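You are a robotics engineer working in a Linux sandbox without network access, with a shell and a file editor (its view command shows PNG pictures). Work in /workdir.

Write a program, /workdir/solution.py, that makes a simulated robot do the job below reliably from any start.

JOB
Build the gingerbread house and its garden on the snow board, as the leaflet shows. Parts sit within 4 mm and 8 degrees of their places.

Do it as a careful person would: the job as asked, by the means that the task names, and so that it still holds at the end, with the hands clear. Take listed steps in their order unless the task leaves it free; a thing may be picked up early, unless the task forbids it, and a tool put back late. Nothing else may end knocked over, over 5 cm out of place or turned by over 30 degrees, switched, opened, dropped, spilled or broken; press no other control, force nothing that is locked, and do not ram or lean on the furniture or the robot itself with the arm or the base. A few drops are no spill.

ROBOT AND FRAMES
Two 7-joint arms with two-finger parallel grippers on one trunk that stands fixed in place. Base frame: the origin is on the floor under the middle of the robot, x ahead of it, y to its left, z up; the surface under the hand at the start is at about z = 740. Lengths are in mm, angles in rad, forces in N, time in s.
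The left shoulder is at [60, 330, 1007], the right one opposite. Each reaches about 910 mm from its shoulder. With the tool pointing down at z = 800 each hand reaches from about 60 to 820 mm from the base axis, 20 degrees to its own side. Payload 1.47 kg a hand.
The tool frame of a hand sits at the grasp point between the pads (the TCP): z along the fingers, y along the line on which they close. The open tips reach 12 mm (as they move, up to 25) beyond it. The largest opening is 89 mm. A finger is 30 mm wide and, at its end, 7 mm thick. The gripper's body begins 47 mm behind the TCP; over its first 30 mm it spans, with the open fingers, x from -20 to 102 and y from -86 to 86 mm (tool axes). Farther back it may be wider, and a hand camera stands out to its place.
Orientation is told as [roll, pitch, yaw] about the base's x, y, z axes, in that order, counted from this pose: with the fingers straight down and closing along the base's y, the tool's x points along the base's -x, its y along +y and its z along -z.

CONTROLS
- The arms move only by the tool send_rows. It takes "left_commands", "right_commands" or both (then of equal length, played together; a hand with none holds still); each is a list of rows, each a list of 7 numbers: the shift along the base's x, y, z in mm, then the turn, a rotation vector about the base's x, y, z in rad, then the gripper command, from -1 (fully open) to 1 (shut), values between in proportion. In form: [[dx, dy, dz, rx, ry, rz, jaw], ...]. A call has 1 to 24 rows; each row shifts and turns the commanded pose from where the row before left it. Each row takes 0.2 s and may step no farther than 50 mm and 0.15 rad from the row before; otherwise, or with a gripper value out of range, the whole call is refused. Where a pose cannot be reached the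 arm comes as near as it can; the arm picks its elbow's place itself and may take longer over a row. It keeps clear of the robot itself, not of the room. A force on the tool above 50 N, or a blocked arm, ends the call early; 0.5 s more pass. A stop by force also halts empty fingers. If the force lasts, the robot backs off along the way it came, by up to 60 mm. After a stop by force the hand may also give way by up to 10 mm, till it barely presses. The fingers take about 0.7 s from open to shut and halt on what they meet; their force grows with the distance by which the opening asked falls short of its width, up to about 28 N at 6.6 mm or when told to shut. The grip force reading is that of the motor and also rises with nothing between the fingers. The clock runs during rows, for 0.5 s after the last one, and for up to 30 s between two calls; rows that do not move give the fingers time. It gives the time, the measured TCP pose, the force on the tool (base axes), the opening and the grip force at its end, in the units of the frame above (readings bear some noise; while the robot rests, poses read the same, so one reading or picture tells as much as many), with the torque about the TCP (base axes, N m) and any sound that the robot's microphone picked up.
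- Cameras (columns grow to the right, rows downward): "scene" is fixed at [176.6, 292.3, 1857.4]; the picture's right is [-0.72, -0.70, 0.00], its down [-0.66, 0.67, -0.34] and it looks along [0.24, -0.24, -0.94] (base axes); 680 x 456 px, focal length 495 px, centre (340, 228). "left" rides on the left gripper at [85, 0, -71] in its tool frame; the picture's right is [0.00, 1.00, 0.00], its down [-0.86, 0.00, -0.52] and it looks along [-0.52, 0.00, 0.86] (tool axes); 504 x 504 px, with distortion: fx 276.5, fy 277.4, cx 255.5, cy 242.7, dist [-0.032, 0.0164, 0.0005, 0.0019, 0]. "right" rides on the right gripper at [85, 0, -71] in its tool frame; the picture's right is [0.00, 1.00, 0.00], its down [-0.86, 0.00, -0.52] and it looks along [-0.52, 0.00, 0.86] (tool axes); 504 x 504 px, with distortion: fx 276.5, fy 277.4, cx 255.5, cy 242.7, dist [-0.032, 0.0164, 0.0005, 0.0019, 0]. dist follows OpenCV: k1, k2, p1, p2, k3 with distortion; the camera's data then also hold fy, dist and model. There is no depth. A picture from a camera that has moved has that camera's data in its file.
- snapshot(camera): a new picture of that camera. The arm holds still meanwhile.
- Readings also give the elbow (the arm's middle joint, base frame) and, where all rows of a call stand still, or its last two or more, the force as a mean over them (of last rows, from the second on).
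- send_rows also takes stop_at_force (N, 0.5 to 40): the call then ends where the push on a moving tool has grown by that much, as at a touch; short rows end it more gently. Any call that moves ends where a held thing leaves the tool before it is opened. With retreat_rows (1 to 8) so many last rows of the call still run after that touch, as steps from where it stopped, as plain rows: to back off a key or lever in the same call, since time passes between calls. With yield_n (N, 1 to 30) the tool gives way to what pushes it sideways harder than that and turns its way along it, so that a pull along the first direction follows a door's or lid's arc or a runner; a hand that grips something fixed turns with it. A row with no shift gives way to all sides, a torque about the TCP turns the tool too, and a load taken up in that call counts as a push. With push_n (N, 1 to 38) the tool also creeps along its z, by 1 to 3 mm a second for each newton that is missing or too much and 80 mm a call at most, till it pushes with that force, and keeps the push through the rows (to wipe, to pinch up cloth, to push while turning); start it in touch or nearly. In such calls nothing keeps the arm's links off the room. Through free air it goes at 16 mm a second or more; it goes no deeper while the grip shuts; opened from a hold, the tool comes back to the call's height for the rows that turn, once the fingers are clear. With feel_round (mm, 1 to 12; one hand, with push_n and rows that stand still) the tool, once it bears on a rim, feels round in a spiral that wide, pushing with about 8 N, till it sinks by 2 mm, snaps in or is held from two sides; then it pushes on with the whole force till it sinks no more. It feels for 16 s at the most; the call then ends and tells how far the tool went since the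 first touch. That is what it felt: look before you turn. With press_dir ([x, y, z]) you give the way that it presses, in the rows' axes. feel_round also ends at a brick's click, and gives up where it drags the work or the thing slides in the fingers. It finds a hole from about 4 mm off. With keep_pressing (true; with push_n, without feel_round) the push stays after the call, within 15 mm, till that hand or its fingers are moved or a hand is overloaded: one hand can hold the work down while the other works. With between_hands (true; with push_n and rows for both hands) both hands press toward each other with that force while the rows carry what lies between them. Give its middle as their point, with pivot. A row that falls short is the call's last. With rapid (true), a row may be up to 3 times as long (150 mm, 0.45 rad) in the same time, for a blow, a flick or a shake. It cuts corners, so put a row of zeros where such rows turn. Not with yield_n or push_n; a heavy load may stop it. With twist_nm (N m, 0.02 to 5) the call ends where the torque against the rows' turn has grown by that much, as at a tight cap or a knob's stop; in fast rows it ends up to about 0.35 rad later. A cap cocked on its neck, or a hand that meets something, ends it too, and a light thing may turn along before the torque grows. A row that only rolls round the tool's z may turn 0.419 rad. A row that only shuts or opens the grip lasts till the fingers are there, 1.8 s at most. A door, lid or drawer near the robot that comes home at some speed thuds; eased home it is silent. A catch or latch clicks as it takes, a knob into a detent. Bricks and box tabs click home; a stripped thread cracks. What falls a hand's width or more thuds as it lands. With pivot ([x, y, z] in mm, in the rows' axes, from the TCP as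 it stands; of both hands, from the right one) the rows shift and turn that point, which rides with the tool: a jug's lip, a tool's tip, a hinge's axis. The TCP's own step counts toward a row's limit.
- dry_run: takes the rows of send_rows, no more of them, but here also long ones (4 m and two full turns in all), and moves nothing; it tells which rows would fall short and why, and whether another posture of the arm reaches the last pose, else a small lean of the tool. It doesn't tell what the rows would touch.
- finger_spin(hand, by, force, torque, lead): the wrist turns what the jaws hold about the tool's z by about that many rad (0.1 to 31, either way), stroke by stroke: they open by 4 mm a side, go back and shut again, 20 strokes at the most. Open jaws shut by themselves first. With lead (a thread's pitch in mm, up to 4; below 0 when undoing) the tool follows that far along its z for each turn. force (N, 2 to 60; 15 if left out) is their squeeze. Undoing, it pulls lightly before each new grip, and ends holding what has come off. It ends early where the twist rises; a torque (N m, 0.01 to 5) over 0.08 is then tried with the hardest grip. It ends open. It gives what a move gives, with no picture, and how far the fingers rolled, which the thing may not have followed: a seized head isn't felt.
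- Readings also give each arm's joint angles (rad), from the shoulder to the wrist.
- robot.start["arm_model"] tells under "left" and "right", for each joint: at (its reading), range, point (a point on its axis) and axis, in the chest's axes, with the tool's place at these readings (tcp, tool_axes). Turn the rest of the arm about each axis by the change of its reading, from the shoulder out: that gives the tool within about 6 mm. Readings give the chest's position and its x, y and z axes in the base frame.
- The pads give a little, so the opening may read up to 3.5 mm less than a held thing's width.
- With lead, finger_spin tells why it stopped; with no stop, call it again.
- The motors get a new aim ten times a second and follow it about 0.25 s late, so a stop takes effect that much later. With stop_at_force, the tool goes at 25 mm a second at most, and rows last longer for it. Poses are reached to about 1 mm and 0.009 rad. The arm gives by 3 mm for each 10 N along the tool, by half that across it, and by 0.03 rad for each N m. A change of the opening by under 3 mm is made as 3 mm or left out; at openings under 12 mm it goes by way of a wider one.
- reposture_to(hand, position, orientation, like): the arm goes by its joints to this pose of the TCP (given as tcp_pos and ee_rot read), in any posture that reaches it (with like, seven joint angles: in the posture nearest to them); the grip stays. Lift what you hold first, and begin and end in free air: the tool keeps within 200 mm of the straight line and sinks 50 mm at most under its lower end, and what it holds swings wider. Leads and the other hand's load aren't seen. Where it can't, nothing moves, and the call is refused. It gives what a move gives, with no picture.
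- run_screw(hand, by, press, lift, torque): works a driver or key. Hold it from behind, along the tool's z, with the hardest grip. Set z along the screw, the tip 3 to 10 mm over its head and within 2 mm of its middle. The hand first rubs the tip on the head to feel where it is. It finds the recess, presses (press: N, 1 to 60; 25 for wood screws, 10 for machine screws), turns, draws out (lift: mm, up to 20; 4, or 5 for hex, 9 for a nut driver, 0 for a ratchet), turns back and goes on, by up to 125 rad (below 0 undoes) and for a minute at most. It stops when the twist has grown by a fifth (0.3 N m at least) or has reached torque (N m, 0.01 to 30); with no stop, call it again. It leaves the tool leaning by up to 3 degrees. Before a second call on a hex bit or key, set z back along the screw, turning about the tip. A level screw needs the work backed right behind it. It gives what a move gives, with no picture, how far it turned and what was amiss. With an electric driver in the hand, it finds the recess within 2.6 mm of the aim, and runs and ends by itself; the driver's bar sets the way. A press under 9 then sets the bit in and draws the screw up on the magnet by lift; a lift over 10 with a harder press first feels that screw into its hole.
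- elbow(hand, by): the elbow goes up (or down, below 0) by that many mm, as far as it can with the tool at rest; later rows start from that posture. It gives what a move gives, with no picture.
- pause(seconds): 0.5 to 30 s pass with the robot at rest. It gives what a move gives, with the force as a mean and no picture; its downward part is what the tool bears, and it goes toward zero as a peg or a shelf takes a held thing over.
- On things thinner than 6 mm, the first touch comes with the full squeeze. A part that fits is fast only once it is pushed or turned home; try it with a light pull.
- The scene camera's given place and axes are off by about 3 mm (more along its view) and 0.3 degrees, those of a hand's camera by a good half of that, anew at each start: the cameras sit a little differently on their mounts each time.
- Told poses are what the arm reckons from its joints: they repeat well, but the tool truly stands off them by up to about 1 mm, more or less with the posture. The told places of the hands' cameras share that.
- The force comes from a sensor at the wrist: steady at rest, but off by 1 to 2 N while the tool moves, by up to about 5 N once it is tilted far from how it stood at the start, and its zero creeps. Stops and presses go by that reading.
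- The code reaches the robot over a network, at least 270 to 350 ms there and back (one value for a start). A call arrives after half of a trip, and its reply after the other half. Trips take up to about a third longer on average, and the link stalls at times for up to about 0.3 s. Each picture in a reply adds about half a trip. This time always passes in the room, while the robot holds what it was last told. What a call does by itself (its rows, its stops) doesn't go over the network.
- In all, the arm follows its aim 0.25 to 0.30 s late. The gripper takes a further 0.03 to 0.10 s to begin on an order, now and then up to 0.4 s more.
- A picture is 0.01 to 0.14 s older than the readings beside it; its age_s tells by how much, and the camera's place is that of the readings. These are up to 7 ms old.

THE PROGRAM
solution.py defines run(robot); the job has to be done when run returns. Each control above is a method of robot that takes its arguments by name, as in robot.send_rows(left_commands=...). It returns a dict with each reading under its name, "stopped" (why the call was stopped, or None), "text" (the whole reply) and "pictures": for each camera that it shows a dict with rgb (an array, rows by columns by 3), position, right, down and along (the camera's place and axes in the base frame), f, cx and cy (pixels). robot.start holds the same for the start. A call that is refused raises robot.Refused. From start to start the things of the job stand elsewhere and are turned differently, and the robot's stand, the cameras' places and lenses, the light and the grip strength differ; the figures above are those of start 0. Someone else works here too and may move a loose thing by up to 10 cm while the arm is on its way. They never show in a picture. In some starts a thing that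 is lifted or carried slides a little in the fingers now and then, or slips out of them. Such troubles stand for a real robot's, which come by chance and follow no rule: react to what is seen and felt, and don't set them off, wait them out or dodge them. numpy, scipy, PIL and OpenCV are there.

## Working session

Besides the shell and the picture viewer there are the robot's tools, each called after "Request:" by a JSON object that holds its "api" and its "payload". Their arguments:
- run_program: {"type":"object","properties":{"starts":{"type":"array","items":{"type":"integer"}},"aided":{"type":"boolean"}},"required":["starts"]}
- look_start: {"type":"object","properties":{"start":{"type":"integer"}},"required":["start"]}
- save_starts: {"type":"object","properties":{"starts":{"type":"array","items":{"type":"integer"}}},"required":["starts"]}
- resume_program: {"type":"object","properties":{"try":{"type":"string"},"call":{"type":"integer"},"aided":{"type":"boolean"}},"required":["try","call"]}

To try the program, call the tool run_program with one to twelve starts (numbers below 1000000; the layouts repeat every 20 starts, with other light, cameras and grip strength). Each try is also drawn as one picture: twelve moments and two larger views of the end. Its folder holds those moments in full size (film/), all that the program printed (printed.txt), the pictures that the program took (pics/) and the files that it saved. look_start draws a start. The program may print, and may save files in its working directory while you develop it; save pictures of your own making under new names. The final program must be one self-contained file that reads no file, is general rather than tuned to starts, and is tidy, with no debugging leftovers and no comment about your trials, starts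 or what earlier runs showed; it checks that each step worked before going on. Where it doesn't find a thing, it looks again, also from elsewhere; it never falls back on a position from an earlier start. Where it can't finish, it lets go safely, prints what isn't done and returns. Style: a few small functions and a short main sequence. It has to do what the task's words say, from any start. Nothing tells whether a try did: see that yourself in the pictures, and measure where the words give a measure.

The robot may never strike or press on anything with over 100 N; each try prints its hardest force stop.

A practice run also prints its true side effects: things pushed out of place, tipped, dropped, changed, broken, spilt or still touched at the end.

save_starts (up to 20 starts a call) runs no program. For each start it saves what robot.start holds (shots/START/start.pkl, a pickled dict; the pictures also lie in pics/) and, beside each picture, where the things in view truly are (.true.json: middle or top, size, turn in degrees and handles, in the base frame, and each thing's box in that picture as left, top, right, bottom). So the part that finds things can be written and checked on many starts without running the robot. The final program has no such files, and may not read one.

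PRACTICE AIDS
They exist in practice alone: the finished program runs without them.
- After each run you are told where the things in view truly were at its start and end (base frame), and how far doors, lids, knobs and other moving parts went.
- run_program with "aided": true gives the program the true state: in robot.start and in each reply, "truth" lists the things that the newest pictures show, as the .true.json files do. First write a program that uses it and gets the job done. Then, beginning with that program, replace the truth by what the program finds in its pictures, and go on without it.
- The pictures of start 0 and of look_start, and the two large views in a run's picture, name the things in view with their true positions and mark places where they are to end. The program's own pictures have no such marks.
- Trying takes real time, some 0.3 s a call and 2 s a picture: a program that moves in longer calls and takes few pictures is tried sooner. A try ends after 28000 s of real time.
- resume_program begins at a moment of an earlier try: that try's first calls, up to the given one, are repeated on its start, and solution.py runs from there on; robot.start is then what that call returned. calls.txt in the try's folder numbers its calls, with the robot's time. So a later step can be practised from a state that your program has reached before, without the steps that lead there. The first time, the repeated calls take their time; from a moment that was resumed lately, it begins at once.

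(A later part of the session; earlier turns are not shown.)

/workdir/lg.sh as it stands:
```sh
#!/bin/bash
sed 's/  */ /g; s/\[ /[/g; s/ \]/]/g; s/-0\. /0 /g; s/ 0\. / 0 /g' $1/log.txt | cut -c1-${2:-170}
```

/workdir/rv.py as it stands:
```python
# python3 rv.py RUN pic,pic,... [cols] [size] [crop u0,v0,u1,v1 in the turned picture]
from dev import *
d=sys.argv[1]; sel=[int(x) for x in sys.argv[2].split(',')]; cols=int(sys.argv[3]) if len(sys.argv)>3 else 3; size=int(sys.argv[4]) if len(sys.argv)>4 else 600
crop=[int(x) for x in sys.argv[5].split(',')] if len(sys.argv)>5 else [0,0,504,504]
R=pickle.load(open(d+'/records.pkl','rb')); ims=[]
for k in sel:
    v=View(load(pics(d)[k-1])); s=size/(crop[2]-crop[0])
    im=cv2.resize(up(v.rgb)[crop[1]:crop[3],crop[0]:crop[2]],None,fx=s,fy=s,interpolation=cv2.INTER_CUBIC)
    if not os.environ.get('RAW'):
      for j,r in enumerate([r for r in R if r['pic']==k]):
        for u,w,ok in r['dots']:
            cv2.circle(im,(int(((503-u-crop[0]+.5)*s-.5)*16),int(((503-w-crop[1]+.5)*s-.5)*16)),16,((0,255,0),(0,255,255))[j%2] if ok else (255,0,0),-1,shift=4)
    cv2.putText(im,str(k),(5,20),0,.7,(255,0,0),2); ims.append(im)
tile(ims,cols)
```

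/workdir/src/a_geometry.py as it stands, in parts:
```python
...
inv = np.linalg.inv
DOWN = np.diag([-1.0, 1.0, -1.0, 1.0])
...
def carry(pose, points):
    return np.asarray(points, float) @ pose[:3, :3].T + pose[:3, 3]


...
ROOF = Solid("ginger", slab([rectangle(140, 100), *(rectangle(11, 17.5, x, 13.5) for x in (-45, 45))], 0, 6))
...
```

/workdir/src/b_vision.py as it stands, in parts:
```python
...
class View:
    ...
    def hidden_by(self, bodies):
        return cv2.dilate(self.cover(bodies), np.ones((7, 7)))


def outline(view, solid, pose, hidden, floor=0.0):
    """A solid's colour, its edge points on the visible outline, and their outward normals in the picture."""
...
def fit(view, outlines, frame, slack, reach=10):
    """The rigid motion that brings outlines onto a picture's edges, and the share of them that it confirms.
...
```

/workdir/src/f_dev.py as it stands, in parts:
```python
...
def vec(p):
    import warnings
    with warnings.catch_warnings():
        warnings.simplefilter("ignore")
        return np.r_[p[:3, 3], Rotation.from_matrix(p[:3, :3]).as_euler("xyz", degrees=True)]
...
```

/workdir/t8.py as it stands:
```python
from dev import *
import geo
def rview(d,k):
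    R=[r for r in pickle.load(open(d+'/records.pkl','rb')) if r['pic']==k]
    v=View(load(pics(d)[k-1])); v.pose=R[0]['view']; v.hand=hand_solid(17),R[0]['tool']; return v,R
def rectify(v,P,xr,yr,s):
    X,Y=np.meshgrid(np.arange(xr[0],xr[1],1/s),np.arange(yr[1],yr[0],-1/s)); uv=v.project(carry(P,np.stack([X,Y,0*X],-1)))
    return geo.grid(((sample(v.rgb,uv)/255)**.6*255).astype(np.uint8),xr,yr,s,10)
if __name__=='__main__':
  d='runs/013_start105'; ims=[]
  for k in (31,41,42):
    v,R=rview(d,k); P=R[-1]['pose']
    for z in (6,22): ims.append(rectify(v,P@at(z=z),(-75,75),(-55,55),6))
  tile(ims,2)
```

Request:
{"api": "run_program", "payload": {"starts": [105,104,108], "aided": true}}

```text
start 105: the program ran to its end; ended at 433 s after 222 calls; force stops 0; side effects: none; picture: runs/014_start105/film.png
truly, at the start (base frame, mm): snow board middle [483.0, 38.0, 750.0], turned -90.0 degrees; gable wall middle [620.0, 319.0, 814.0], turned -76.0 degrees; gable wall middle [657.0, 328.0, 814.0], turned -76.0 degrees; chocolate door panel middle [523.0, -221.0, 777.0], turned -66.0 degrees; lower tree piece middle [530.0, -333.0, 774.0], turned -66.0 degrees; lower tree piece middle [566.0, -316.0, 774.0], turned -66.0 degrees; biscuit fence middle [559.0, -204.0, 769.0], turned -66.0 degrees; biscuit fence middle [596.0, -187.0, 769.0], turned -66.0 degrees; side wall middle [546.0, 300.0, 777.0], turned -76.0 degrees; roof panel middle [334.0, 447.0, 751.0], turned -80.0 degrees; upper tree piece middle [603.0, -300.0, 781.0], turned -66.0 degrees; side wall middle [583.0, 309.0, 777.0], turned -76.0 degrees; roof panel middle [356.0, -323.0, 751.0], turned -10.0 degrees; upper tree piece middle [639.0, -283.0, 781.0], turned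 -66.0 degrees; red lollipop middle [337.0, -69.0, 748.0], turned -14.0 degrees; yellow lollipop middle [323.0, 197.0, 748.0], turned -41.0 degrees
truly, at the end (base frame, mm): snow board middle [481.0, 40.0, 750.0], turned -89.0 degrees; gable wall middle [552.0, 41.0, 815.0], turned -89.0 degrees; gable wall middle [462.0, 40.0, 815.0], turned -89.0 degrees; chocolate door panel middle [523.0, -221.0, 777.0], turned -66.0 degrees; lower tree piece middle [530.0, -333.0, 774.0], turned -66.0 degrees; lower tree piece middle [566.0, -316.0, 774.0], turned -66.0 degrees; biscuit fence middle [559.0, -204.0, 769.0], turned -66.0 degrees; biscuit fence middle [596.0, -187.0, 769.0], turned -66.0 degrees; side wall middle [507.0, -2.0, 790.0], turned 1.0 degrees; roof panel middle [505.0, 84.0, 856.0], turned -179.0 degrees; upper tree piece middle [603.0, -300.0, 781.0], turned -66.0 degrees; side wall middle [507.0, 84.0, 790.0], turned 1.0 degrees; roof panel middle [514.0, -44.0, 808.0], turned 1.0 degrees; upper tree piece middle [639.0, -283.0, 781.0], turned -66.0 degrees; red lollipop middle [337.0, -69.0, 748.0], turned -14.0 degrees; yellow lollipop middle [323.0, 197.0, 748.0], turned -41.0 degrees

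start 104: the program ran to its end; ended at 320 s after 160 calls; force stops 0; side effects: gh red broken; picture: runs/014_start104/film.png
truly, at the start (base frame, mm): snow board middle [467.0, 92.0, 750.0], turned -84.0 degrees; gable wall middle [600.0, 401.0, 814.0], turned -107.0 degrees; gable wall middle [636.0, 390.0, 814.0], turned -107.0 degrees; chocolate door panel middle [569.0, -147.0, 777.0], turned -90.0 degrees; lower tree piece middle [529.0, -252.0, 774.0], turned -90.0 degrees; lower tree piece middle [569.0, -252.0, 774.0], turned -90.0 degrees; biscuit fence middle [609.0, -147.0, 769.0], turned -90.0 degrees; biscuit fence middle [649.0, -147.0, 769.0], turned -90.0 degrees; side wall middle [527.0, 423.0, 777.0], turned -107.0 degrees; roof panel middle [389.0, 431.0, 751.0], turned -118.0 degrees; upper tree piece middle [609.0, -252.0, 781.0], turned -90.0 degrees; side wall middle [564.0, 412.0, 777.0], turned -107.0 degrees; roof panel middle [387.0, -257.0, 751.0], turned -4.0 degrees; upper tree piece middle [649.0, -252.0, 781.0], turned -90.0 degrees; red lollipop middle [299.0, 137.0, 748.0], turned 3.0 degrees; yellow lollipop middle [312.0, -18.0, 748.0], turned -9.0 degrees
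truly, at the end (base frame, mm): snow board middle [467.0, 92.0, 750.0], turned -84.0 degrees; gable wall middle [600.0, 401.0, 814.0], turned -107.0 degrees; gable wall middle [636.0, 390.0, 814.0], turned -107.0 degrees; chocolate door panel middle [434.0, 88.0, 778.0], turned 96.0 degrees; lower tree piece middle [436.0, 202.0, 775.0], turned -84.0 degrees; lower tree piece middle [569.0, -252.0, 774.0], turned -90.0 degrees; biscuit fence middle [609.0, -147.0, 769.0], turned -90.0 degrees; biscuit fence middle [396.0, -1.0, 770.0], turned -84.0 degrees; side wall middle [527.0, 423.0, 777.0], turned -107.0 degrees; roof panel middle [389.0, 431.0, 751.0], turned -118.0 degrees; upper tree piece middle [436.0, 202.0, 795.0], turned -174.0 degrees; side wall middle [564.0, 412.0, 777.0], turned -107.0 degrees; roof panel middle [387.0, -257.0, 751.0], turned -4.0 degrees; upper tree piece middle [649.0, -252.0, 781.0], turned -90.0 degrees; red lollipop middle [387.0, 111.0, 775.0], turned -94.0 degrees; yellow lollipop middle [312.0, -18.0, 748.0], turned -9.0 degrees

start 108: the program ran to its end; ended at 335 s after 201 calls; force stops 0; side effects: gh roof0 broken; gh roof1 broken; picture: runs/014_start108/film.png
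truly, at the start (base frame, mm): snow board middle [449.0, 100.0, 750.0], turned 98.0 degrees; gable wall middle [562.0, 395.0, 814.0], turned -111.0 degrees; gable wall middle [598.0, 381.0, 814.0], turned -111.0 degrees; chocolate door panel middle [560.0, -162.0, 777.0], turned -82.0 degrees; lower tree piece middle [536.0, -271.0, 774.0], turned -82.0 degrees; lower tree piece middle [575.0, -266.0, 774.0], turned -82.0 degrees; biscuit fence middle [600.0, -156.0, 769.0], turned -82.0 degrees; biscuit fence middle [639.0, -150.0, 769.0], turned -82.0 degrees; side wall middle [491.0, 422.0, 777.0], turned -111.0 degrees; roof panel middle [347.0, 479.0, 751.0], turned 120.0 degrees; upper tree piece middle [615.0, -260.0, 781.0], turned -82.0 degrees; side wall middle [527.0, 408.0, 777.0], turned -111.0 degrees; roof panel middle [407.0, -177.0, 751.0], turned -98.0 degrees; upper tree piece middle [655.0, -254.0, 781.0], turned -82.0 degrees; red lollipop middle [357.0, -312.0, 748.0], turned 12.0 degrees; yellow lollipop middle [279.0, -153.0, 748.0], turned 9.0 degrees
truly, at the end (base frame, mm): snow board middle [449.0, 100.0, 750.0], turned 98.0 degrees; gable wall middle [380.0, 92.0, 815.0], turned 97.0 degrees; gable wall middle [469.0, 103.0, 815.0], turned 98.0 degrees; chocolate door panel middle [560.0, -162.0, 777.0], turned -82.0 degrees; lower tree piece middle [536.0, -271.0, 774.0], turned -82.0 degrees; lower tree piece middle [575.0, -266.0, 774.0], turned -82.0 degrees; biscuit fence middle [600.0, -156.0, 769.0], turned -82.0 degrees; biscuit fence middle [639.0, -150.0, 769.0], turned -82.0 degrees; roof panel middle [419.0, 140.0, 857.0], turned -172.0 degrees; upper tree piece middle [615.0, -260.0, 781.0], turned -82.0 degrees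; side wall middle [430.0, 55.0, 790.0], turned -172.0 degrees; roof panel middle [438.0, 15.0, 808.0], turned 8.0 degrees; upper tree piece middle [655.0, -254.0, 781.0], turned -82.0 degrees; red lollipop middle [357.0, -312.0, 748.0], turned 12.0 degrees; yellow lollipop middle [279.0, -153.0, 748.0], turned 9.0 degrees; candy stick middle [428.0, 78.0, 872.0], turned -82.0 degrees
```

```bash
cd /workdir; for n in 105 104 108; do echo "#### $n"; ./lg.sh runs/014_start$n 300 | grep -v -E " find |fit |END|plan " | sed "s/('snow board', [^)]*), //; s/\.0,/,/g" | cut -c1-260; done
```

```text
#### 105
[17.3 c12 p2] == back gable
[40.0 c21 p3] gripped width 6.5 force 24.5 F [0.4, 0.2, 0.4]
[52.6 c30 p5] touch [-0.67 2.1 11.21 -0.02 0.05 -0.05] [-0.1, 0, -0.2] stopped in row 3 (left hand): the force on the tool changed by as much as was asked; the commanded pose now lies on the row's line, as far along as the tool got
[61.2 c31 p5] STOP send_rows stopped in row 2 (left hand): it sank and bears again, or is held from two sides; the commanded pose is now the measured one
[61.2 c31 p5] TEXT ['the left tool went since the first touch: [-2.5, -0.1, -12.6]']
[61.2 c31 p5] round [0.46 1.23 -1.79 0.5 -0.23 -0.04] [-0.1, 0.7, 2.0] stopped in row 2 (left hand): it sank and bears again, or is held from two sides; the commanded pose is now the measured one
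[63.2 c33 p6] on [0.87 0.35 -1.75 0.21 -0.25 -0.16] [-0.2, 0.1, 0.8] stopped in row 2 (left hand): the force on the tool changed by as much as was asked; the commanded pose now lies on the row's line, as far along as the tool got
[63.2 c34 p7] truth [('gable wall', [553, 39, 816.0], -89, 0), ('gable wall', [657, 328, 814.0], -76, 0)]
[68.5 c38 p8] == front gable
[83.9 c47 p9] gripped width 6.5 force 24.3 F [0.2, 0.1, 0.0]
[96.8 c56 p11] touch [-0.01 2.19 9.73 -0.05 0.06 -0.06] [0.4, -0.1, 0.9] stopped in row 5 (left hand): the force on the tool changed by as much as was asked; the commanded pose now lies on the row's line, as far along as the tool got
[102.3 c57 p11] STOP send_rows stopped in row 2 (left hand): it sank and bears again, or is held from two sides; the commanded pose is now the measured one
[102.3 c57 p11] TEXT ['the left tool went since the first touch: [-1, 1.9, -12.1]']
[102.3 c57 p11] round [-2.65 0.67 -2.36 -0.05 0.34 -0.98] [-0.5, 1, 2.2] stopped in row 2 (left hand): it sank and bears again, or is held from two sides; the commanded pose is now the measured one
[104.2 c59 p12] on [-2.81 1.11 -2.56 0.15 0.28 -0.72] [0.3, 0.1, 0.3] stopped in row 1 (left hand): the force on the tool changed by as much as was asked; the commanded pose now lies on the row's line, as far along as the tool got
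[104.2 c60 p13] truth [('gable wall', [553, 39, 816.0], -89, 0), ('gable wall', [463, 39, 816.0], -90, 0)]
[108.6 c64 p14] == right wall
[123.0 c73 p15] gripped width 6.5 force 25.1 F [0.2, 0, 0.1]
[140.2 c82 p17] touch [-0.53 2.31 57.58 -0.05 -0.12 -0.17] [0, -0.2, -0.8] stopped in row 8 (left hand): the force on the tool changed by as much as was asked; the commanded pose now lies on the row's line, as far along as the tool got
[148.0 c83 p17] STOP send_rows stopped in row 2 (left hand): it sank and bears again, or is held from two sides; the commanded pose is now the measured one
[148.0 c83 p17] TEXT ['the left tool went since the first touch: [-0.9, -0.3, -41.9]']
[148.0 c83 p17] round [-0.62 -0.01 -0.43 -0.52 -0.34 0.53] [0, -0.2, 1.4] stopped in row 2 (left hand): it sank and bears again, or is held from two sides; the commanded pose is now the measured one
[150.0 c85 p18] on [-0.82 0.04 -0.05 -0.45 -0.36 0.42] [-0.2, -0.1, 0.7] stopped in row 2 (left hand): the force on the tool changed by as much as was asked; the commanded pose now lies on the row's line, as far along as the tool got
[150.0 c86 p19] truth [('gable wall', [553, 40, 816.0], -90, 0), ('gable wall', [463, 39, 815.0], -90, 0), ('side wall', [507, -3, 790.0], 0, 0), ('side wall', [582, 309, 777.0], -76, 0)]
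[154.4 c90 p20] == left wall
[170.6 c99 p21] gripped width 6.5 force 25.2 F [0, -0.1, 0.3]
[187.7 c108 p23] touch [-0.52 1.03 36.6 -0.11 0.4 0.21] [0, -1.7, -0.3] stopped in row 15 (left hand): the force on the tool changed by as much as was asked; the commanded pose now lies on the row's line, as far along as the tool got
[204.6 c109 p23] STOP send_rows stopped in row 2 (left hand): it sank and bears again, or is held from two sides; the commanded pose is now the measured one
[204.6 c109 p23] TEXT ['the left tool went since the first touch: [-2.7, 0.9, -1.5]']
[204.6 c109 p23] round [-2.02 1.18 -1.5 -0.52 0.06 0.14] [-0.3, -1.9, 1.3] stopped in row 2 (left hand): it sank and bears again, or is held from two sides; the commanded pose is now the measured one
[206.6 c111 p24] on [1.3 0.36 -1.08 -0.4 -0.35 -0.07] [-0.1, -1.6, 0.5] stopped in row 2 (left hand): the force on the tool changed by as much as was asked; the commanded pose now lies on the row's line, as far along as the tool got
[206.6 c112 p25] truth [('gable wall', [554, 41, 815.0], -90, 2), ('gable wall', [464, 41, 816.0], -90, 2), ('side wall', [508, -1, 791.0], 0, 1), ('side wall', [507, 84, 791.0], 0, 1)]
[211.0 c116 p26] == roof panel
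[237.0 c128 p27] gripped width 17.5 force 4.8 F [0, 0.4, 0.4]
[240.1 c130 p27] hard grip 16.5 25.9
[252.8 c138 p29] touch [0.53 3.47 12.6 0.46 0.05 0.24] [-0.1, 0.4, -0.3] stopped in row 3 (right hand): the force on the tool changed by as much as was asked; the commanded pose now lies on the row's line, as far along as the tool got
[270.3 c139 p29] TEXT ['the right tool went since the first touch: [-1.6, 0.7, -3.7]']
[270.3 c139 p29] round [-0.89 1.03 9.55 0.23 -0.34 -0.62] [0.3, -2.9, 4.0] None
[272.2 c141 p30] on [-1.21 0.57 9.35 0.46 -0.27 -0.61] [0.5, -1.1, 2.1] stopped in row 2 (right hand): the force on the tool changed by as much as was asked; the commanded pose now lies on the row's line, as far along as the tool got
[272.2 c142 p31] truth [('chocolate door panel', [523, -221, 777.0], -66, 0), ('roof panel', [334, 447, 751.0], -80, 0), ('roof panel', [505, -9, 864.0], 0, 45)]
[276.7 c145 p31] touch [0.72 -0.74 11.23 -0.15 -0.25 0.04] [0.1, -0.1, 0.6] stopped in row 3 (right hand): the force on the tool changed by as much as was asked; the commanded pose now lies on the row's line, as far along as the tool got
[294.2 c146 p31] TEXT ['the right tool went since the first touch: [-1.9, 0.9, -2.5]']
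[294.2 c146 p31] round [-0.32 -1.29 8.71 0.19 -0.14 0.04] [0.5, -3.3, 2.3] None
[296.1 c148 p32] on [0.19 -0.6 9.4 0.28 0.03 0.05] [-0.4, -1.3, 2.2] stopped in row 2 (right hand): the force on the tool changed by as much as was asked; the commanded pose now lies on the row's line, as far along as the tool got
[296.1 c149 p33] truth [('chocolate door panel', [523, -221, 777.0], -66, 0), ('roof panel', [334, 447, 751.0], -80, 0), ('roof panel', [506, -10, 863.0], 1, 45)]
[300.4 c152 p33] touch [0.99 0.94 10.82 0.16 -0.17 0.24] [-0.1, -0.7, 0.6] stopped in row 3 (right hand): the force on the tool changed by as much as was asked; the commanded pose now lies on the row's line, as far along as the tool got
[317.8 c153 p33] TEXT ['the right tool went since the first touch: [1.3, 3.4, -0.2]']
[317.8 c153 p33] round [2.84 2.94 8.3 0.22 0.22 -0.57] [-0.1, -4, 3.9] None
[319.8 c155 p34] on [2.69 3.2 9.12 0.15 0.23 -0.57] [0, -2, 0.8] stopped in row 2 (right hand): the force on the tool changed by as much as was asked; the commanded pose now lies on the row's line, as far along as the tool got
[319.8 c156 p35] truth [('chocolate door panel', [523, -221, 777.0], -66, 0), ('roof panel', [334, 447, 751.0], -80, 0), ('roof panel', [509, -7, 866.0], 0, 45)]
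[324.2 c159 p35] touch [0.61 -0.67 11.1 0.13 0.19 0.29] [-0.1, -0.2, 0.4] stopped in row 3 (right hand): the force on the tool changed by as much as was asked; the commanded pose now lies on the row's line, as far along as the tool got
[341.7 c160 p35] TEXT ['the right tool went since the first touch: [1.1, 3, -0.3]']
[341.7 c160 p35] round [1.72 1.12 8.44 0.04 0.34 -1.7] [-0.1, -3.8, 3.7] None
[343.7 c162 p36] on [2.08 1.17 8.94 0.02 0.44 -1.71] [0.1, -2.3, 1.7] stopped in row 3 (right hand): the force on the tool changed by as much as was asked; the commanded pose now lies on the row's line, as far along as the tool got
[343.7 c163 p37] truth [('chocolate door panel', [523, -221, 777.0], -66, 0), ('roof panel', [334, 447, 751.0], -80, 0), ('roof panel', [508, -8, 864.0], -1, 45)]
[350.0 c168 p38] == roof panel
[368.7 c179 p39] gripped width 17.2 force 6.3 F [-0.4, 0.1, 0.6]
[372.2 c181 p39] hard grip 16.8 21.5
[387.1 c190 p41] touch [-0.1 2.25 -1.15 0.03 -0.11 0.05] [-2.3, -0.2, -0.5] stopped in row 7 (left hand): the force on the tool changed by as much as was asked; the commanded pose now lies on the row's line, as far along as the tool got
[387.1 c191 p42] truth [('chocolate door panel', [523, -221, 777.0], -66, 0), ('roof panel', [504, 83, 857.0], -179, 45), ('roof panel', [514, -44, 808.0], 1, 55)]
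[391.7 c195 p43] == candy stick
[407.4 c204 p44] gripped width 12.0 force 5.1 F [-0.2, -0.1, -0.1]
[410.3 c206 p44] hard grip 12.0 27.4
[422.7 c214 p46] touch [-0.1 -0.76 1.96 0.03 0.14 -0.22] [-0.6, 0.2, -0.4] stopped in row 2 (left hand): the force on the tool changed by as much as was asked; the commanded pose now lies on the row's line, as far along as the tool got
[422.7 c215 p47] truth [('snow board', [481, 40, 750.0], -89, 0)]
#### 104
[20.2 c12 p2] == red lollipop
[51.8 c22 p3] gripped width 21.6 force 4.6 F [1.2, 0.8, -0.1]
[54.9 c24 p3] hard grip 19.6 17.5
[70.8 c33 p5] touch [-0.66 2. 13.05 -0.09 0.22 0.26] [-0.7, 0.2, 1.3] stopped in row 3 (left hand): the force on the tool changed by as much as was asked; the commanded pose now lies on the row's line, as far along as the tool got
[75.5 c34 p5] STOP send_rows stopped in row 2 (left hand): it sank and bears again, or is held from two sides; the commanded pose is now the measured one
[75.5 c34 p5] TEXT ['the left tool went since the first touch: [-0.1, 1, -12.0]']
[75.5 c34 p5] round [-0.94 1.06 0.98 -0.35 -0.47 0.04] [-0.8, 0.4, 1.9] stopped in row 2 (left hand): it sank and bears again, or is held from two sides; the commanded pose is now the measured one
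[77.5 c36 p6] on [-1.04 1.2 0.94 -0.26 -0.36 0.11] [-0.6, 0.2, 1.8] stopped in row 2 (left hand): the force on the tool changed by as much as was asked; the commanded pose now lies on the row's line, as far along as the tool got
[77.5 c37 p7] truth [('red lollipop', [388, 110, 776.0], -94, 1), ('yellow lollipop', [312, -18, 748.0], -9, 78)]
[82.0 c41 p8] == fence
[82.0 c41 p8] FAIL no grip reaches both its place and its goal
[82.0 c41 p8] == lower tree
[103.8 c52 p9] gripped width 6.8 force 6.8 F [0.2, -0.1, 0.0]
[119.1 c61 p11] touch [0.12 1.59 12.4 -0.01 0.18 -0.02] [0.2, -0.4, 0.4] stopped in row 3 (right hand): the force on the tool changed by as much as was asked; the commanded pose now lies on the row's line, as far along as the tool got
[134.6 c62 p11] STOP send_rows stopped in row 2 (right hand): it sank and bears again, or is held from two sides; the commanded pose is now the measured one
[134.6 c62 p11] TEXT ['the right tool went since the first touch: [-2.5, 3.8, -18.2]']
[134.6 c62 p11] round [-3.77 0.39 -6.49 0.51 -0.62 0.5] [0.3, -1, 0.9] stopped in row 2 (right hand): it sank and bears again, or is held from two sides; the commanded pose is now the measured one
[136.3 c64 p12] on [2.73 0.49 -5.1 0.54 -0.69 0.45] [0.3, -0.3, 0.1] None
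[136.3 c65 p13] truth [('lower tree piece', [436, 204, 778.0], -84, 4), ('lower tree piece', [569, -252, 774.0], -90, 0), ('upper tree piece', [609, -252, 781.0], -90, 0), ('upper tree piece', [649, -252, 781.0], -90, 0)]
[141.6 c69 p14] == upper tree
[159.1 c78 p15] gripped width 6.8 force 8.1 F [0.3, -0.5, 0.2]
[176.6 c87 p17] touch [0.47 1.5 0.04 -0.17 0.22 -0.13] [-0.3, -0.2, 0.3] stopped in row 17 (right hand): the force on the tool changed by as much as was asked; the commanded pose now lies on the row's line, as far along as the tool got
[176.6 c88 p18] truth [('lower tree piece', [436, 202, 776.0], -84, 0), ('lower tree piece', [569, -252, 774.0], -90, 0), ('upper tree piece', [436, 201, 795.0], -174, 0), ('upper tree piece', [649, -252, 781.0], -90, 0)]
[182.1 c92 p19] == door
[211.2 c104 p20] gripped width 32.0 force 4.8 F [0.7, -0.5, -0.3]
[229.6 c114 p22] touch [-0.25 1.45 11.67 -0.02 -0.06 -0.12] [-0.7, -0.1, 0.5] stopped in row 3 (left hand): the force on the tool changed by as much as was asked; the commanded pose now lies on the row's line, as far along as the tool got
[237.4 c115 p22] STOP send_rows stopped in row 2 (left hand): it sank and bears again, or is held from two sides; the commanded pose is now the measured one
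[237.4 c115 p22] TEXT ['the left tool went since the first touch: [-1, -4.1, -6.3]']
[237.4 c115 p22] round [-4.45 2.09 4.71 0.15 -0.06 -0.3] [-0.9, 0, 1.8] stopped in row 2 (left hand): it sank and bears again, or is held from two sides; the commanded pose is now the measured one
[239.4 c117 p23] on [-4.57 1.67 4.78 0.11 -0.08 -0.43] [-0.6, -0.1, 0.4] stopped in row 2 (left hand): the force on the tool changed by as much as was asked; the commanded pose now lies on the row's line, as far along as the tool got
[239.4 c118 p24] truth [('chocolate door panel', [431, 84, 790.0], 96, 2)]
[244.5 c121 p24] touch [-0.18 0.29 4.35 0.07 -0.08 -0.1] [-0.6, -0.1, 0.4] stopped in row 6 (left hand): the force on the tool changed by as much as was asked; the commanded pose now lies on the row's line, as far along as the tool got
[253.9 c122 p24] STOP send_rows stopped in row 2 (left hand): it sank and bears again, or is held from two sides; the commanded pose is now the measured one
[253.9 c122 p24] TEXT ['the left tool went since the first touch: [3.6, 0.2, -8.3]']
[253.9 c122 p24] round [-0.15 -3.38 -5.03 0.75 -0.33 -0.11] [-0.7, 0.3, 1.2] stopped in row 2 (left hand): it sank and bears again, or is held from two sides; the commanded pose is now the measured one
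[255.6 c124 p25] on [-0.28 -3.12 -5.16 0.86 -0.29 -0.09] [-0.8, 0.3, 1.8] None
[255.6 c125 p26] truth [('chocolate door panel', [439, 88, 787.0], 96, 9)]
[260.2 c129 p27] == fence
[283.9 c140 p28] gripped width 64.0 force 7.6 F [-0.2, -0.7, 0.4]
[299.2 c149 p30] touch [0.37 1.59 11.84 0 -0.21 -0.44] [-0.1, -0.4, -0.4] stopped in row 3 (right hand): the force on the tool changed by as much as was asked; the commanded pose now lies on the row's line, as far along as the tool got
[307.2 c150 p30] STOP send_rows stopped in row 2 (right hand): it sank and bears again, or is held from two sides; the commanded pose is now the measured one
[307.2 c150 p30] TEXT ['the right tool went since the first touch: [-3.1, -0.1, -10.7]']
[307.2 c150 p30] round [-0.15 -0.93 0.35 -0.11 -0.49 0.13] [1, -0.5, 0.8] stopped in row 2 (right hand): it sank and bears again, or is held from two sides; the commanded pose is now the measured one
[309.1 c152 p31] on [-0.06 -0.71 0.05 -0.04 -0.51 -0.03] [0.8, -0.3, -0.2] stopped in row 2 (right hand): the force on the tool changed by as much as was asked; the commanded pose now lies on the row's line, as far along as the tool got
[309.1 c153 p32] truth [('biscuit fence', [609, -147, 769.0], -90, 0), ('biscuit fence', [393, -1, 777.0], -84, 8)]
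#### 108
[19.3 c12 p2] == back gable
[46.4 c22 p3] gripped width 6.3 force 24.8 F [0.1, -0.2, 0.2]
[64.6 c32 p5] yield [-0.3 -0.87 -0.65 -0.14 -0.06 0.3] [-0.1, 0.2, 1.2] stopped in row 7 (left hand): the force on the tool changed by as much as was asked; the commanded pose now lies on the row's line, as far along as the tool got
[64.6 c33 p6] truth [('gable wall', [380, 90, 816.0], 98, 0), ('gable wall', [597, 381, 814.0], -111, 0)]
[69.3 c37 p7] == front gable
[88.8 c47 p8] gripped width 6.3 force 24.3 F [0.5, 0, 0.1]
[107.2 c57 p10] yield [0.63 -0.61 -0.02 -0.17 -0.13 0.04] [0.1, 0.4, 0.8] stopped in row 7 (left hand): the force on the tool changed by as much as was asked; the commanded pose now lies on the row's line, as far along as the tool got
[107.2 c58 p11] truth [('gable wall', [380, 90, 815.0], 98, 0), ('gable wall', [469, 101, 816.0], 97, 1)]
[111.8 c62 p12] == right wall
[131.1 c72 p13] gripped width 6.3 force 25.4 F [0.1, -0.1, 0.0]
[150.5 c82 p15] yield [-0.93 1.59 0.28 -0.04 0.07 -0.08] [0.1, 0.3, 0.5] stopped in row 4 (left hand): the force on the tool changed by as much as was asked; the commanded pose now lies on the row's line, as far along as the tool got
[150.5 c83 p16] truth [('gable wall', [380, 90, 815.0], 98, 0), ('gable wall', [469, 102, 815.0], 98, 0), ('side wall', [418, 138, 790.0], -173, 0), ('side wall', [526, 409, 777.0], -111, 0)]
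[155.2 c87 p17] == left wall
[171.0 c96 p18] gripped width 6.3 force 25.0 F [0.4, -0.2, 0.1]
[190.7 c106 p20] yield [-1.17 1.38 0.58 0.03 0.51 0.31] [0.3, 0, 0.6] stopped in row 3 (left hand): the force on the tool changed by as much as was asked; the commanded pose now lies on the row's line, as far along as the tool got
[190.7 c107 p21] truth [('gable wall', [380, 90, 815.0], 98, 0), ('gable wall', [469, 102, 816.0], 98, 0), ('side wall', [419, 138, 790.0], -172, 0), ('side wall', [430, 53, 791.0], -172, 0)]
[195.3 c111 p22] == roof panel
[211.3 c120 p23] gripped width 17.0 force 5.6 F [0.4, 0, 0.4]
[214.3 c122 p23] hard grip 15.9 20.9
[228.1 c130 p25] yield [-0.53 3.51 -1.29 -0.07 0.2 0.17] [0.1, -0.7, 0.4] stopped in row 7 (left hand): the force on the tool changed by as much as was asked; the commanded pose now lies on the row's line, as far along as the tool got
[228.1 c131 p26] truth [('chocolate door panel', [560, -162, 777.0], -82, 0), ('roof panel', [419, 138, 858.0], -173, 45), ('roof panel', [407, -177, 751.0], -98, 0)]
[233.0 c135 p27] == roof panel
[253.7 c145 p28] gripped width 17.8 force 4.1 F [0.2, -0.1, 0.1]
[256.7 c147 p28] hard grip 15.9 24.2
[271.9 c156 p30] yield [0.37 3.89 12.08 0.12 -0.01 0.14] [0.3, -0.4, -0.9] stopped in row 4 (left hand): the force on the tool changed by as much as was asked; the commanded pose now lies on the row's line, as far along as the tool got
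[271.9 c157 p31] truth [('chocolate door panel', [560, -162, 777.0], -82, 0), ('roof panel', [419, 140, 857.0], -172, 45), ('roof panel', [431, 50, 869.0], 7, 49)]
[276.4 c160 p31] yield [0.31 0.33 11.53 0.05 -0.12 0.02] [0.4, -0.8, 0.7] stopped in row 4 (left hand): the force on the tool changed by as much as was asked; the commanded pose now lies on the row's line, as far along as the tool got
[276.4 c161 p32] truth [('chocolate door panel', [560, -162, 777.0], -82, 0), ('roof panel', [419, 140, 857.0], -172, 45), ('roof panel', [431, 48, 865.0], 8, 49)]
[281.0 c164 p32] yield [0.01 1.42 11.19 -0.12 0 -0.08] [0.3, -1.2, 0.5] stopped in row 4 (left hand): the force on the tool changed by as much as was asked; the commanded pose now lies on the row's line, as far along as the tool got
[281.0 c165 p33] truth [('chocolate door panel', [560, -162, 777.0], -82, 0), ('roof panel', [419, 140, 857.0], -172, 45), ('roof panel', [431, 48, 866.0], 8, 49)]
[285.6 c168 p33] yield [-0.22 -0.04 11.37 -0.29 -0.23 -0.21] [0, -0.7, -0.2] stopped in row 4 (left hand): the force on the tool changed by as much as was asked; the commanded pose now lies on the row's line, as far along as the tool got
[285.6 c169 p34] truth [('chocolate door panel', [560, -162, 777.0], -82, 0), ('roof panel', [419, 140, 857.0], -172, 45), ('roof panel', [431, 47, 865.0], 7, 48)]
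[291.5 c174 p35] == candy stick
[307.3 c183 p36] gripped width 11.8 force 10.8 F [0.1, -0.3, 0.3]
[310.5 c185 p36] hard grip 11.8 28.0
[324.3 c193 p38] yield [0.85 0.43 -1.56 0.05 -0.16 0.03] [0.2, 0.1, 0.4] stopped in row 3 (left hand): the force on the tool changed by as much as was asked; the commanded pose now lies on the row's line, as far along as the tool got
[324.3 c194 p39] truth [('snow board', [449, 100, 750.0], 98, 0)]
```

```bash
cd /workdir && python3 rv.py runs/014_start105 28,29,31,33 2 760 60,100,460,400; cp tmp/a.png tmp/b.png; python3 rv.py runs/014_start108 25,30,31,32 2 760 60,100,460,400; python3 -c "
import cv2,numpy as np
a=np.vstack([cv2.imread('tmp/b.png'),cv2.imread('tmp/a.png')]); cv2.imwrite('tmp/a.png',cv2.resize(((a/255)**.6*255).astype(np.uint8),None,fx=.85,fy=.85,interpolation=cv2.INTER_AREA))"; ./lg.sh runs/014_start105 | grep -E "p(2[7-9]|3[0-3])\] fit"; ./lg.sh runs/014_start108 | grep -E "p(2[3-9]|3[0-2])\] fit"
```

```text
[228.8 c123 p27] fit roof panel d [0.36 -2.43 0.04 0.03 0.02 -0.07] share 0.75 n 318
[246.1 c133 p28] fit snow board d [1.42 2.44 -0.92 0.05 -0.03 0.32] share 0.93 n 192
[246.1 c133 p28] fit roof panel d [-0.05 0.56 0.26 0.13 0.03 -0.08] share 0.27 n 205
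[249.8 c136 p29] fit snow board d [-0.58 -0.38 0.04 0.02 -0.09 0.08] share 0.73 n 131
[249.8 c136 p29] fit roof panel d [-0.09 0.04 0.1 0.02 0.13 0.11] share 0.05 n 175
[270.3 c140 p30] fit snow board d [0.49 0.64 0.58 0.13 -0.11 0.1] share 0.82 n 122
[270.3 c140 p30] fit roof panel d [0 0.01 0.01 0 0. 0.02] share 0.00 n 160
[272.2 c142 p31] fit snow board d [-0.08 0.05 0.23 0.04 -0.02 0.01] share 0.72 n 120
[272.2 c142 p31] fit roof panel d [0 0 0. 0 0. 0.] share 0.00 n 160
[294.2 c147 p32] fit snow board d [-0.01 -0.2 -0.33 0.03 0.03 -0.04] share 0.78 n 113
[294.2 c147 p32] fit roof panel d [0. 0.01 0.01 0 0 0.] share 0.01 n 156
[296.1 c149 p33] fit snow board d [0.16 0.24 0.27 0.01 0 0.01] share 0.80 n 114
[296.1 c149 p33] fit roof panel d [0. 0 0. 0 0 0.] share 0.00 n 155
[202.6 c115 p23] fit roof panel d [0.18 -0.77 0.36 -0.03 0.02 -0.08] share 0.76 n 302
[220.3 c125 p24] fit snow board d [-0.49 0.04 -0.24 -0.02 0 -0.19] share 0.91 n 346
[220.3 c125 p24] fit roof panel d [0.4 0.01 0.05 0.03 -0.06 -0.45] share 0.15 n 144
[224.1 c128 p25] fit snow board d [0.09 -0.14 0.06 0.08 0.02 -0.] share 0.93 n 274
[224.1 c128 p25] fit roof panel d [-0.01 0 -0.02 0 0. 0.] share 0.01 n 155
[228.1 c131 p26] fit snow board d [-0.19 -0.03 -0.08 -0.01 0.01 0.] share 0.94 n 236
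[228.1 c131 p26] fit roof panel d [0.28 -0.01 0.01 -0.02 0 0.35] share 0.10 n 134
[233.0 c135 p27] fit snow board d [0.21 0.12 0.19 -0.01 -0.01 -0.] share 1.00 n 298
[233.0 c135 p27] fit roof panel d [0.02 -1.8 -0.52 0.89 -0.84 0.17] share 0.57 n 168
[245.1 c140 p28] fit roof panel d [-0.47 2.15 0.3 -0.03 0 0.21] share 0.86 n 317
[264.4 c151 p29] fit snow board d [1.56 -1.75 0.46 -0.03 -0.05 -0.06] share 0.99 n 183
[264.4 c151 p29] fit roof panel d [-0.01 0.05 -0.11 -0.1 -0.06 -0.26] share 0.10 n 206
[268.5 c154 p30] fit snow board d [-0.62 -0.15 0.08 -0.1 -0.19 0.03] share 0.97 n 129
[268.5 c154 p30] fit roof panel d [0.03 0.14 0.15 0.09 -0.06 0.08] share 0.07 n 150
[271.9 c157 p31] fit snow board d [-0.19 0.11 -0.1 -0.09 -0.08 0.08] share 1.00 n 117
[271.9 c157 p31] fit roof panel d [0. 0 0. 0 -0.01 0.01] share 0.00 n 147
[276.4 c161 p32] fit snow board d [-0.21 0.13 0.29 -0.07 -0.05 0.02] share 1.00 n 121
[276.4 c161 p32] fit roof panel d [-0.01 0 -0.01 0 0.01 -0.02] share 0.01 n 148
```

View /workdir/tmp/a.png

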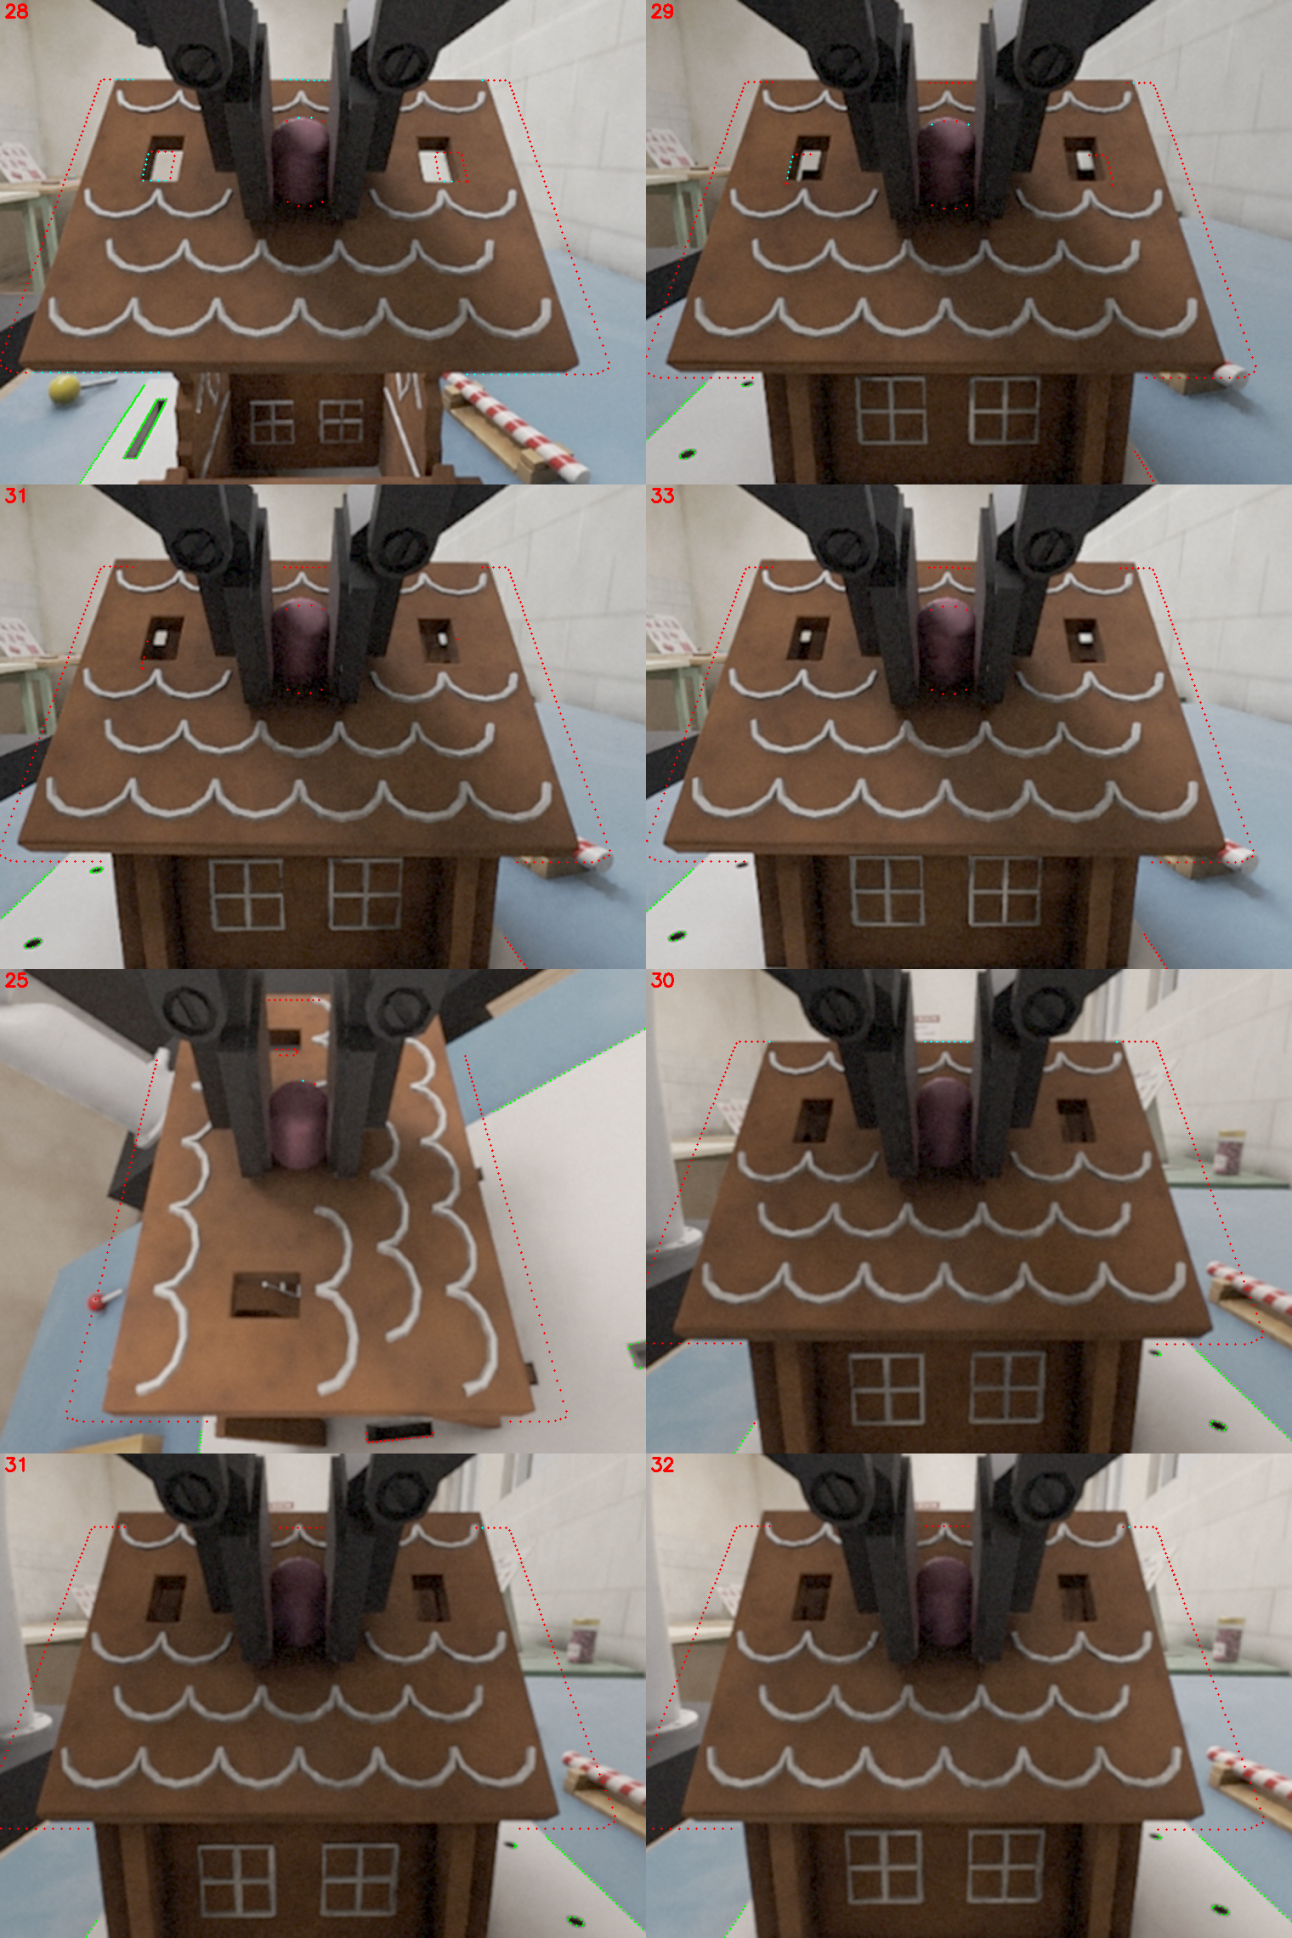

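```bash
cd /workdir && cat > t9.py <<'E'
from t8 import *
d='runs/014_start105'
for k in (27,28,31):
    v,R=rview(d,k); r=R[-1]
    print(k,r['name'],'pose',vec(r['pose']),'centre',carry(r['pose'],[0,0,11]),'tool',vec(r['tool']@DOWN),'\n  in tool',vec(inv(r['tool'])@r['pose']),'cam in tool',vec(inv(r['tool'])@v.pose)[:3], v.lens[0,0])
    P=r['pose']
    if k>27:
        for it in range(4):
            m,sh=fit(v,[outline(v,ROOF,P,v.hidden_by([v.hand]))],P,[8,8,8,3,3,3],reach=24); P=m@P
        print('  refit',vec(inv(r['pose'])@P),sh,carry(P,[0,0,11]))
E
python3 t9.py; cat runs/014_start105/calls.txt | sed -n 120,143p | tr '\n' ';'; python3 rv.py runs/014_start105 27,28,38 3 600
```

```text
27 roof panel pose [ 355.45 -323.69  740.17   -0.02    0.03  -10.17] centre [ 355.46 -323.68  751.17] tool [ 354.4  -316.5   843.9    -0.11    0.11   79.81] 
  in tool [   6.68   -2.1   103.75 -179.9    -0.15  -90.02] cam in tool [ 85.79  -0.31 -72.21] 276.5
28 roof panel pose [504.74  -5.77 918.77  45.33   0.52   0.26] centre [504.85 -13.59 926.51] tool [505.1  -26.8  945.2    0.63 -45.21  89.84] 
  in tool [   3.94    0.05   33.54 -179.87   -0.03  -89.92] cam in tool [ 85.88   0.45 -72.38] 276.5
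  refit [-1.46  2.72 -8.98 -0.54 -0.33 -0.  ] 0.6753246753246753 [503.25  -5.23 922.22]
31 roof panel pose [505.53  -1.49 853.9   45.21   0.32   0.34] centre [505.61  -9.29 861.65] tool [505.8  -22.3  880.9    0.46 -45.21  90.01] 
  in tool [   4.5    0.    33.8 -180.    -0.   -90. ] cam in tool [ 85.67   0.47 -72.45] 276.5
  refit [-1.13  3.96 -7.61 -0.1   0.37 -0.38] 0.6853448275862069 [504.49  -1.09 859.11]
120 218.9 s dry_run;121 224.5 s send_rows;122 228.8 s send_rows;123 229.1 s snapshot;124 230.6 s send_rows;125 233.4 s send_rows;126 234.5 s send_rows;127 235.8 s send_rows;128 237.0 s send_rows;129 238.8 s send_rows;130 240.1 s send_rows;131 240.4 s dry_run;132 246.1 s send_rows;133 246.4 s snapshot;134 247.7 s send_rows;135 249.8 s send_rows;136 250.1 s snapshot;137 251.5 s send_rows;138 252.8 s send_rows;139 270.3 s send_rows;140 270.6 s snapshot;141 272.2 s send_rows;142 272.6 s snapshot;143 274.1 s send_rows;
```

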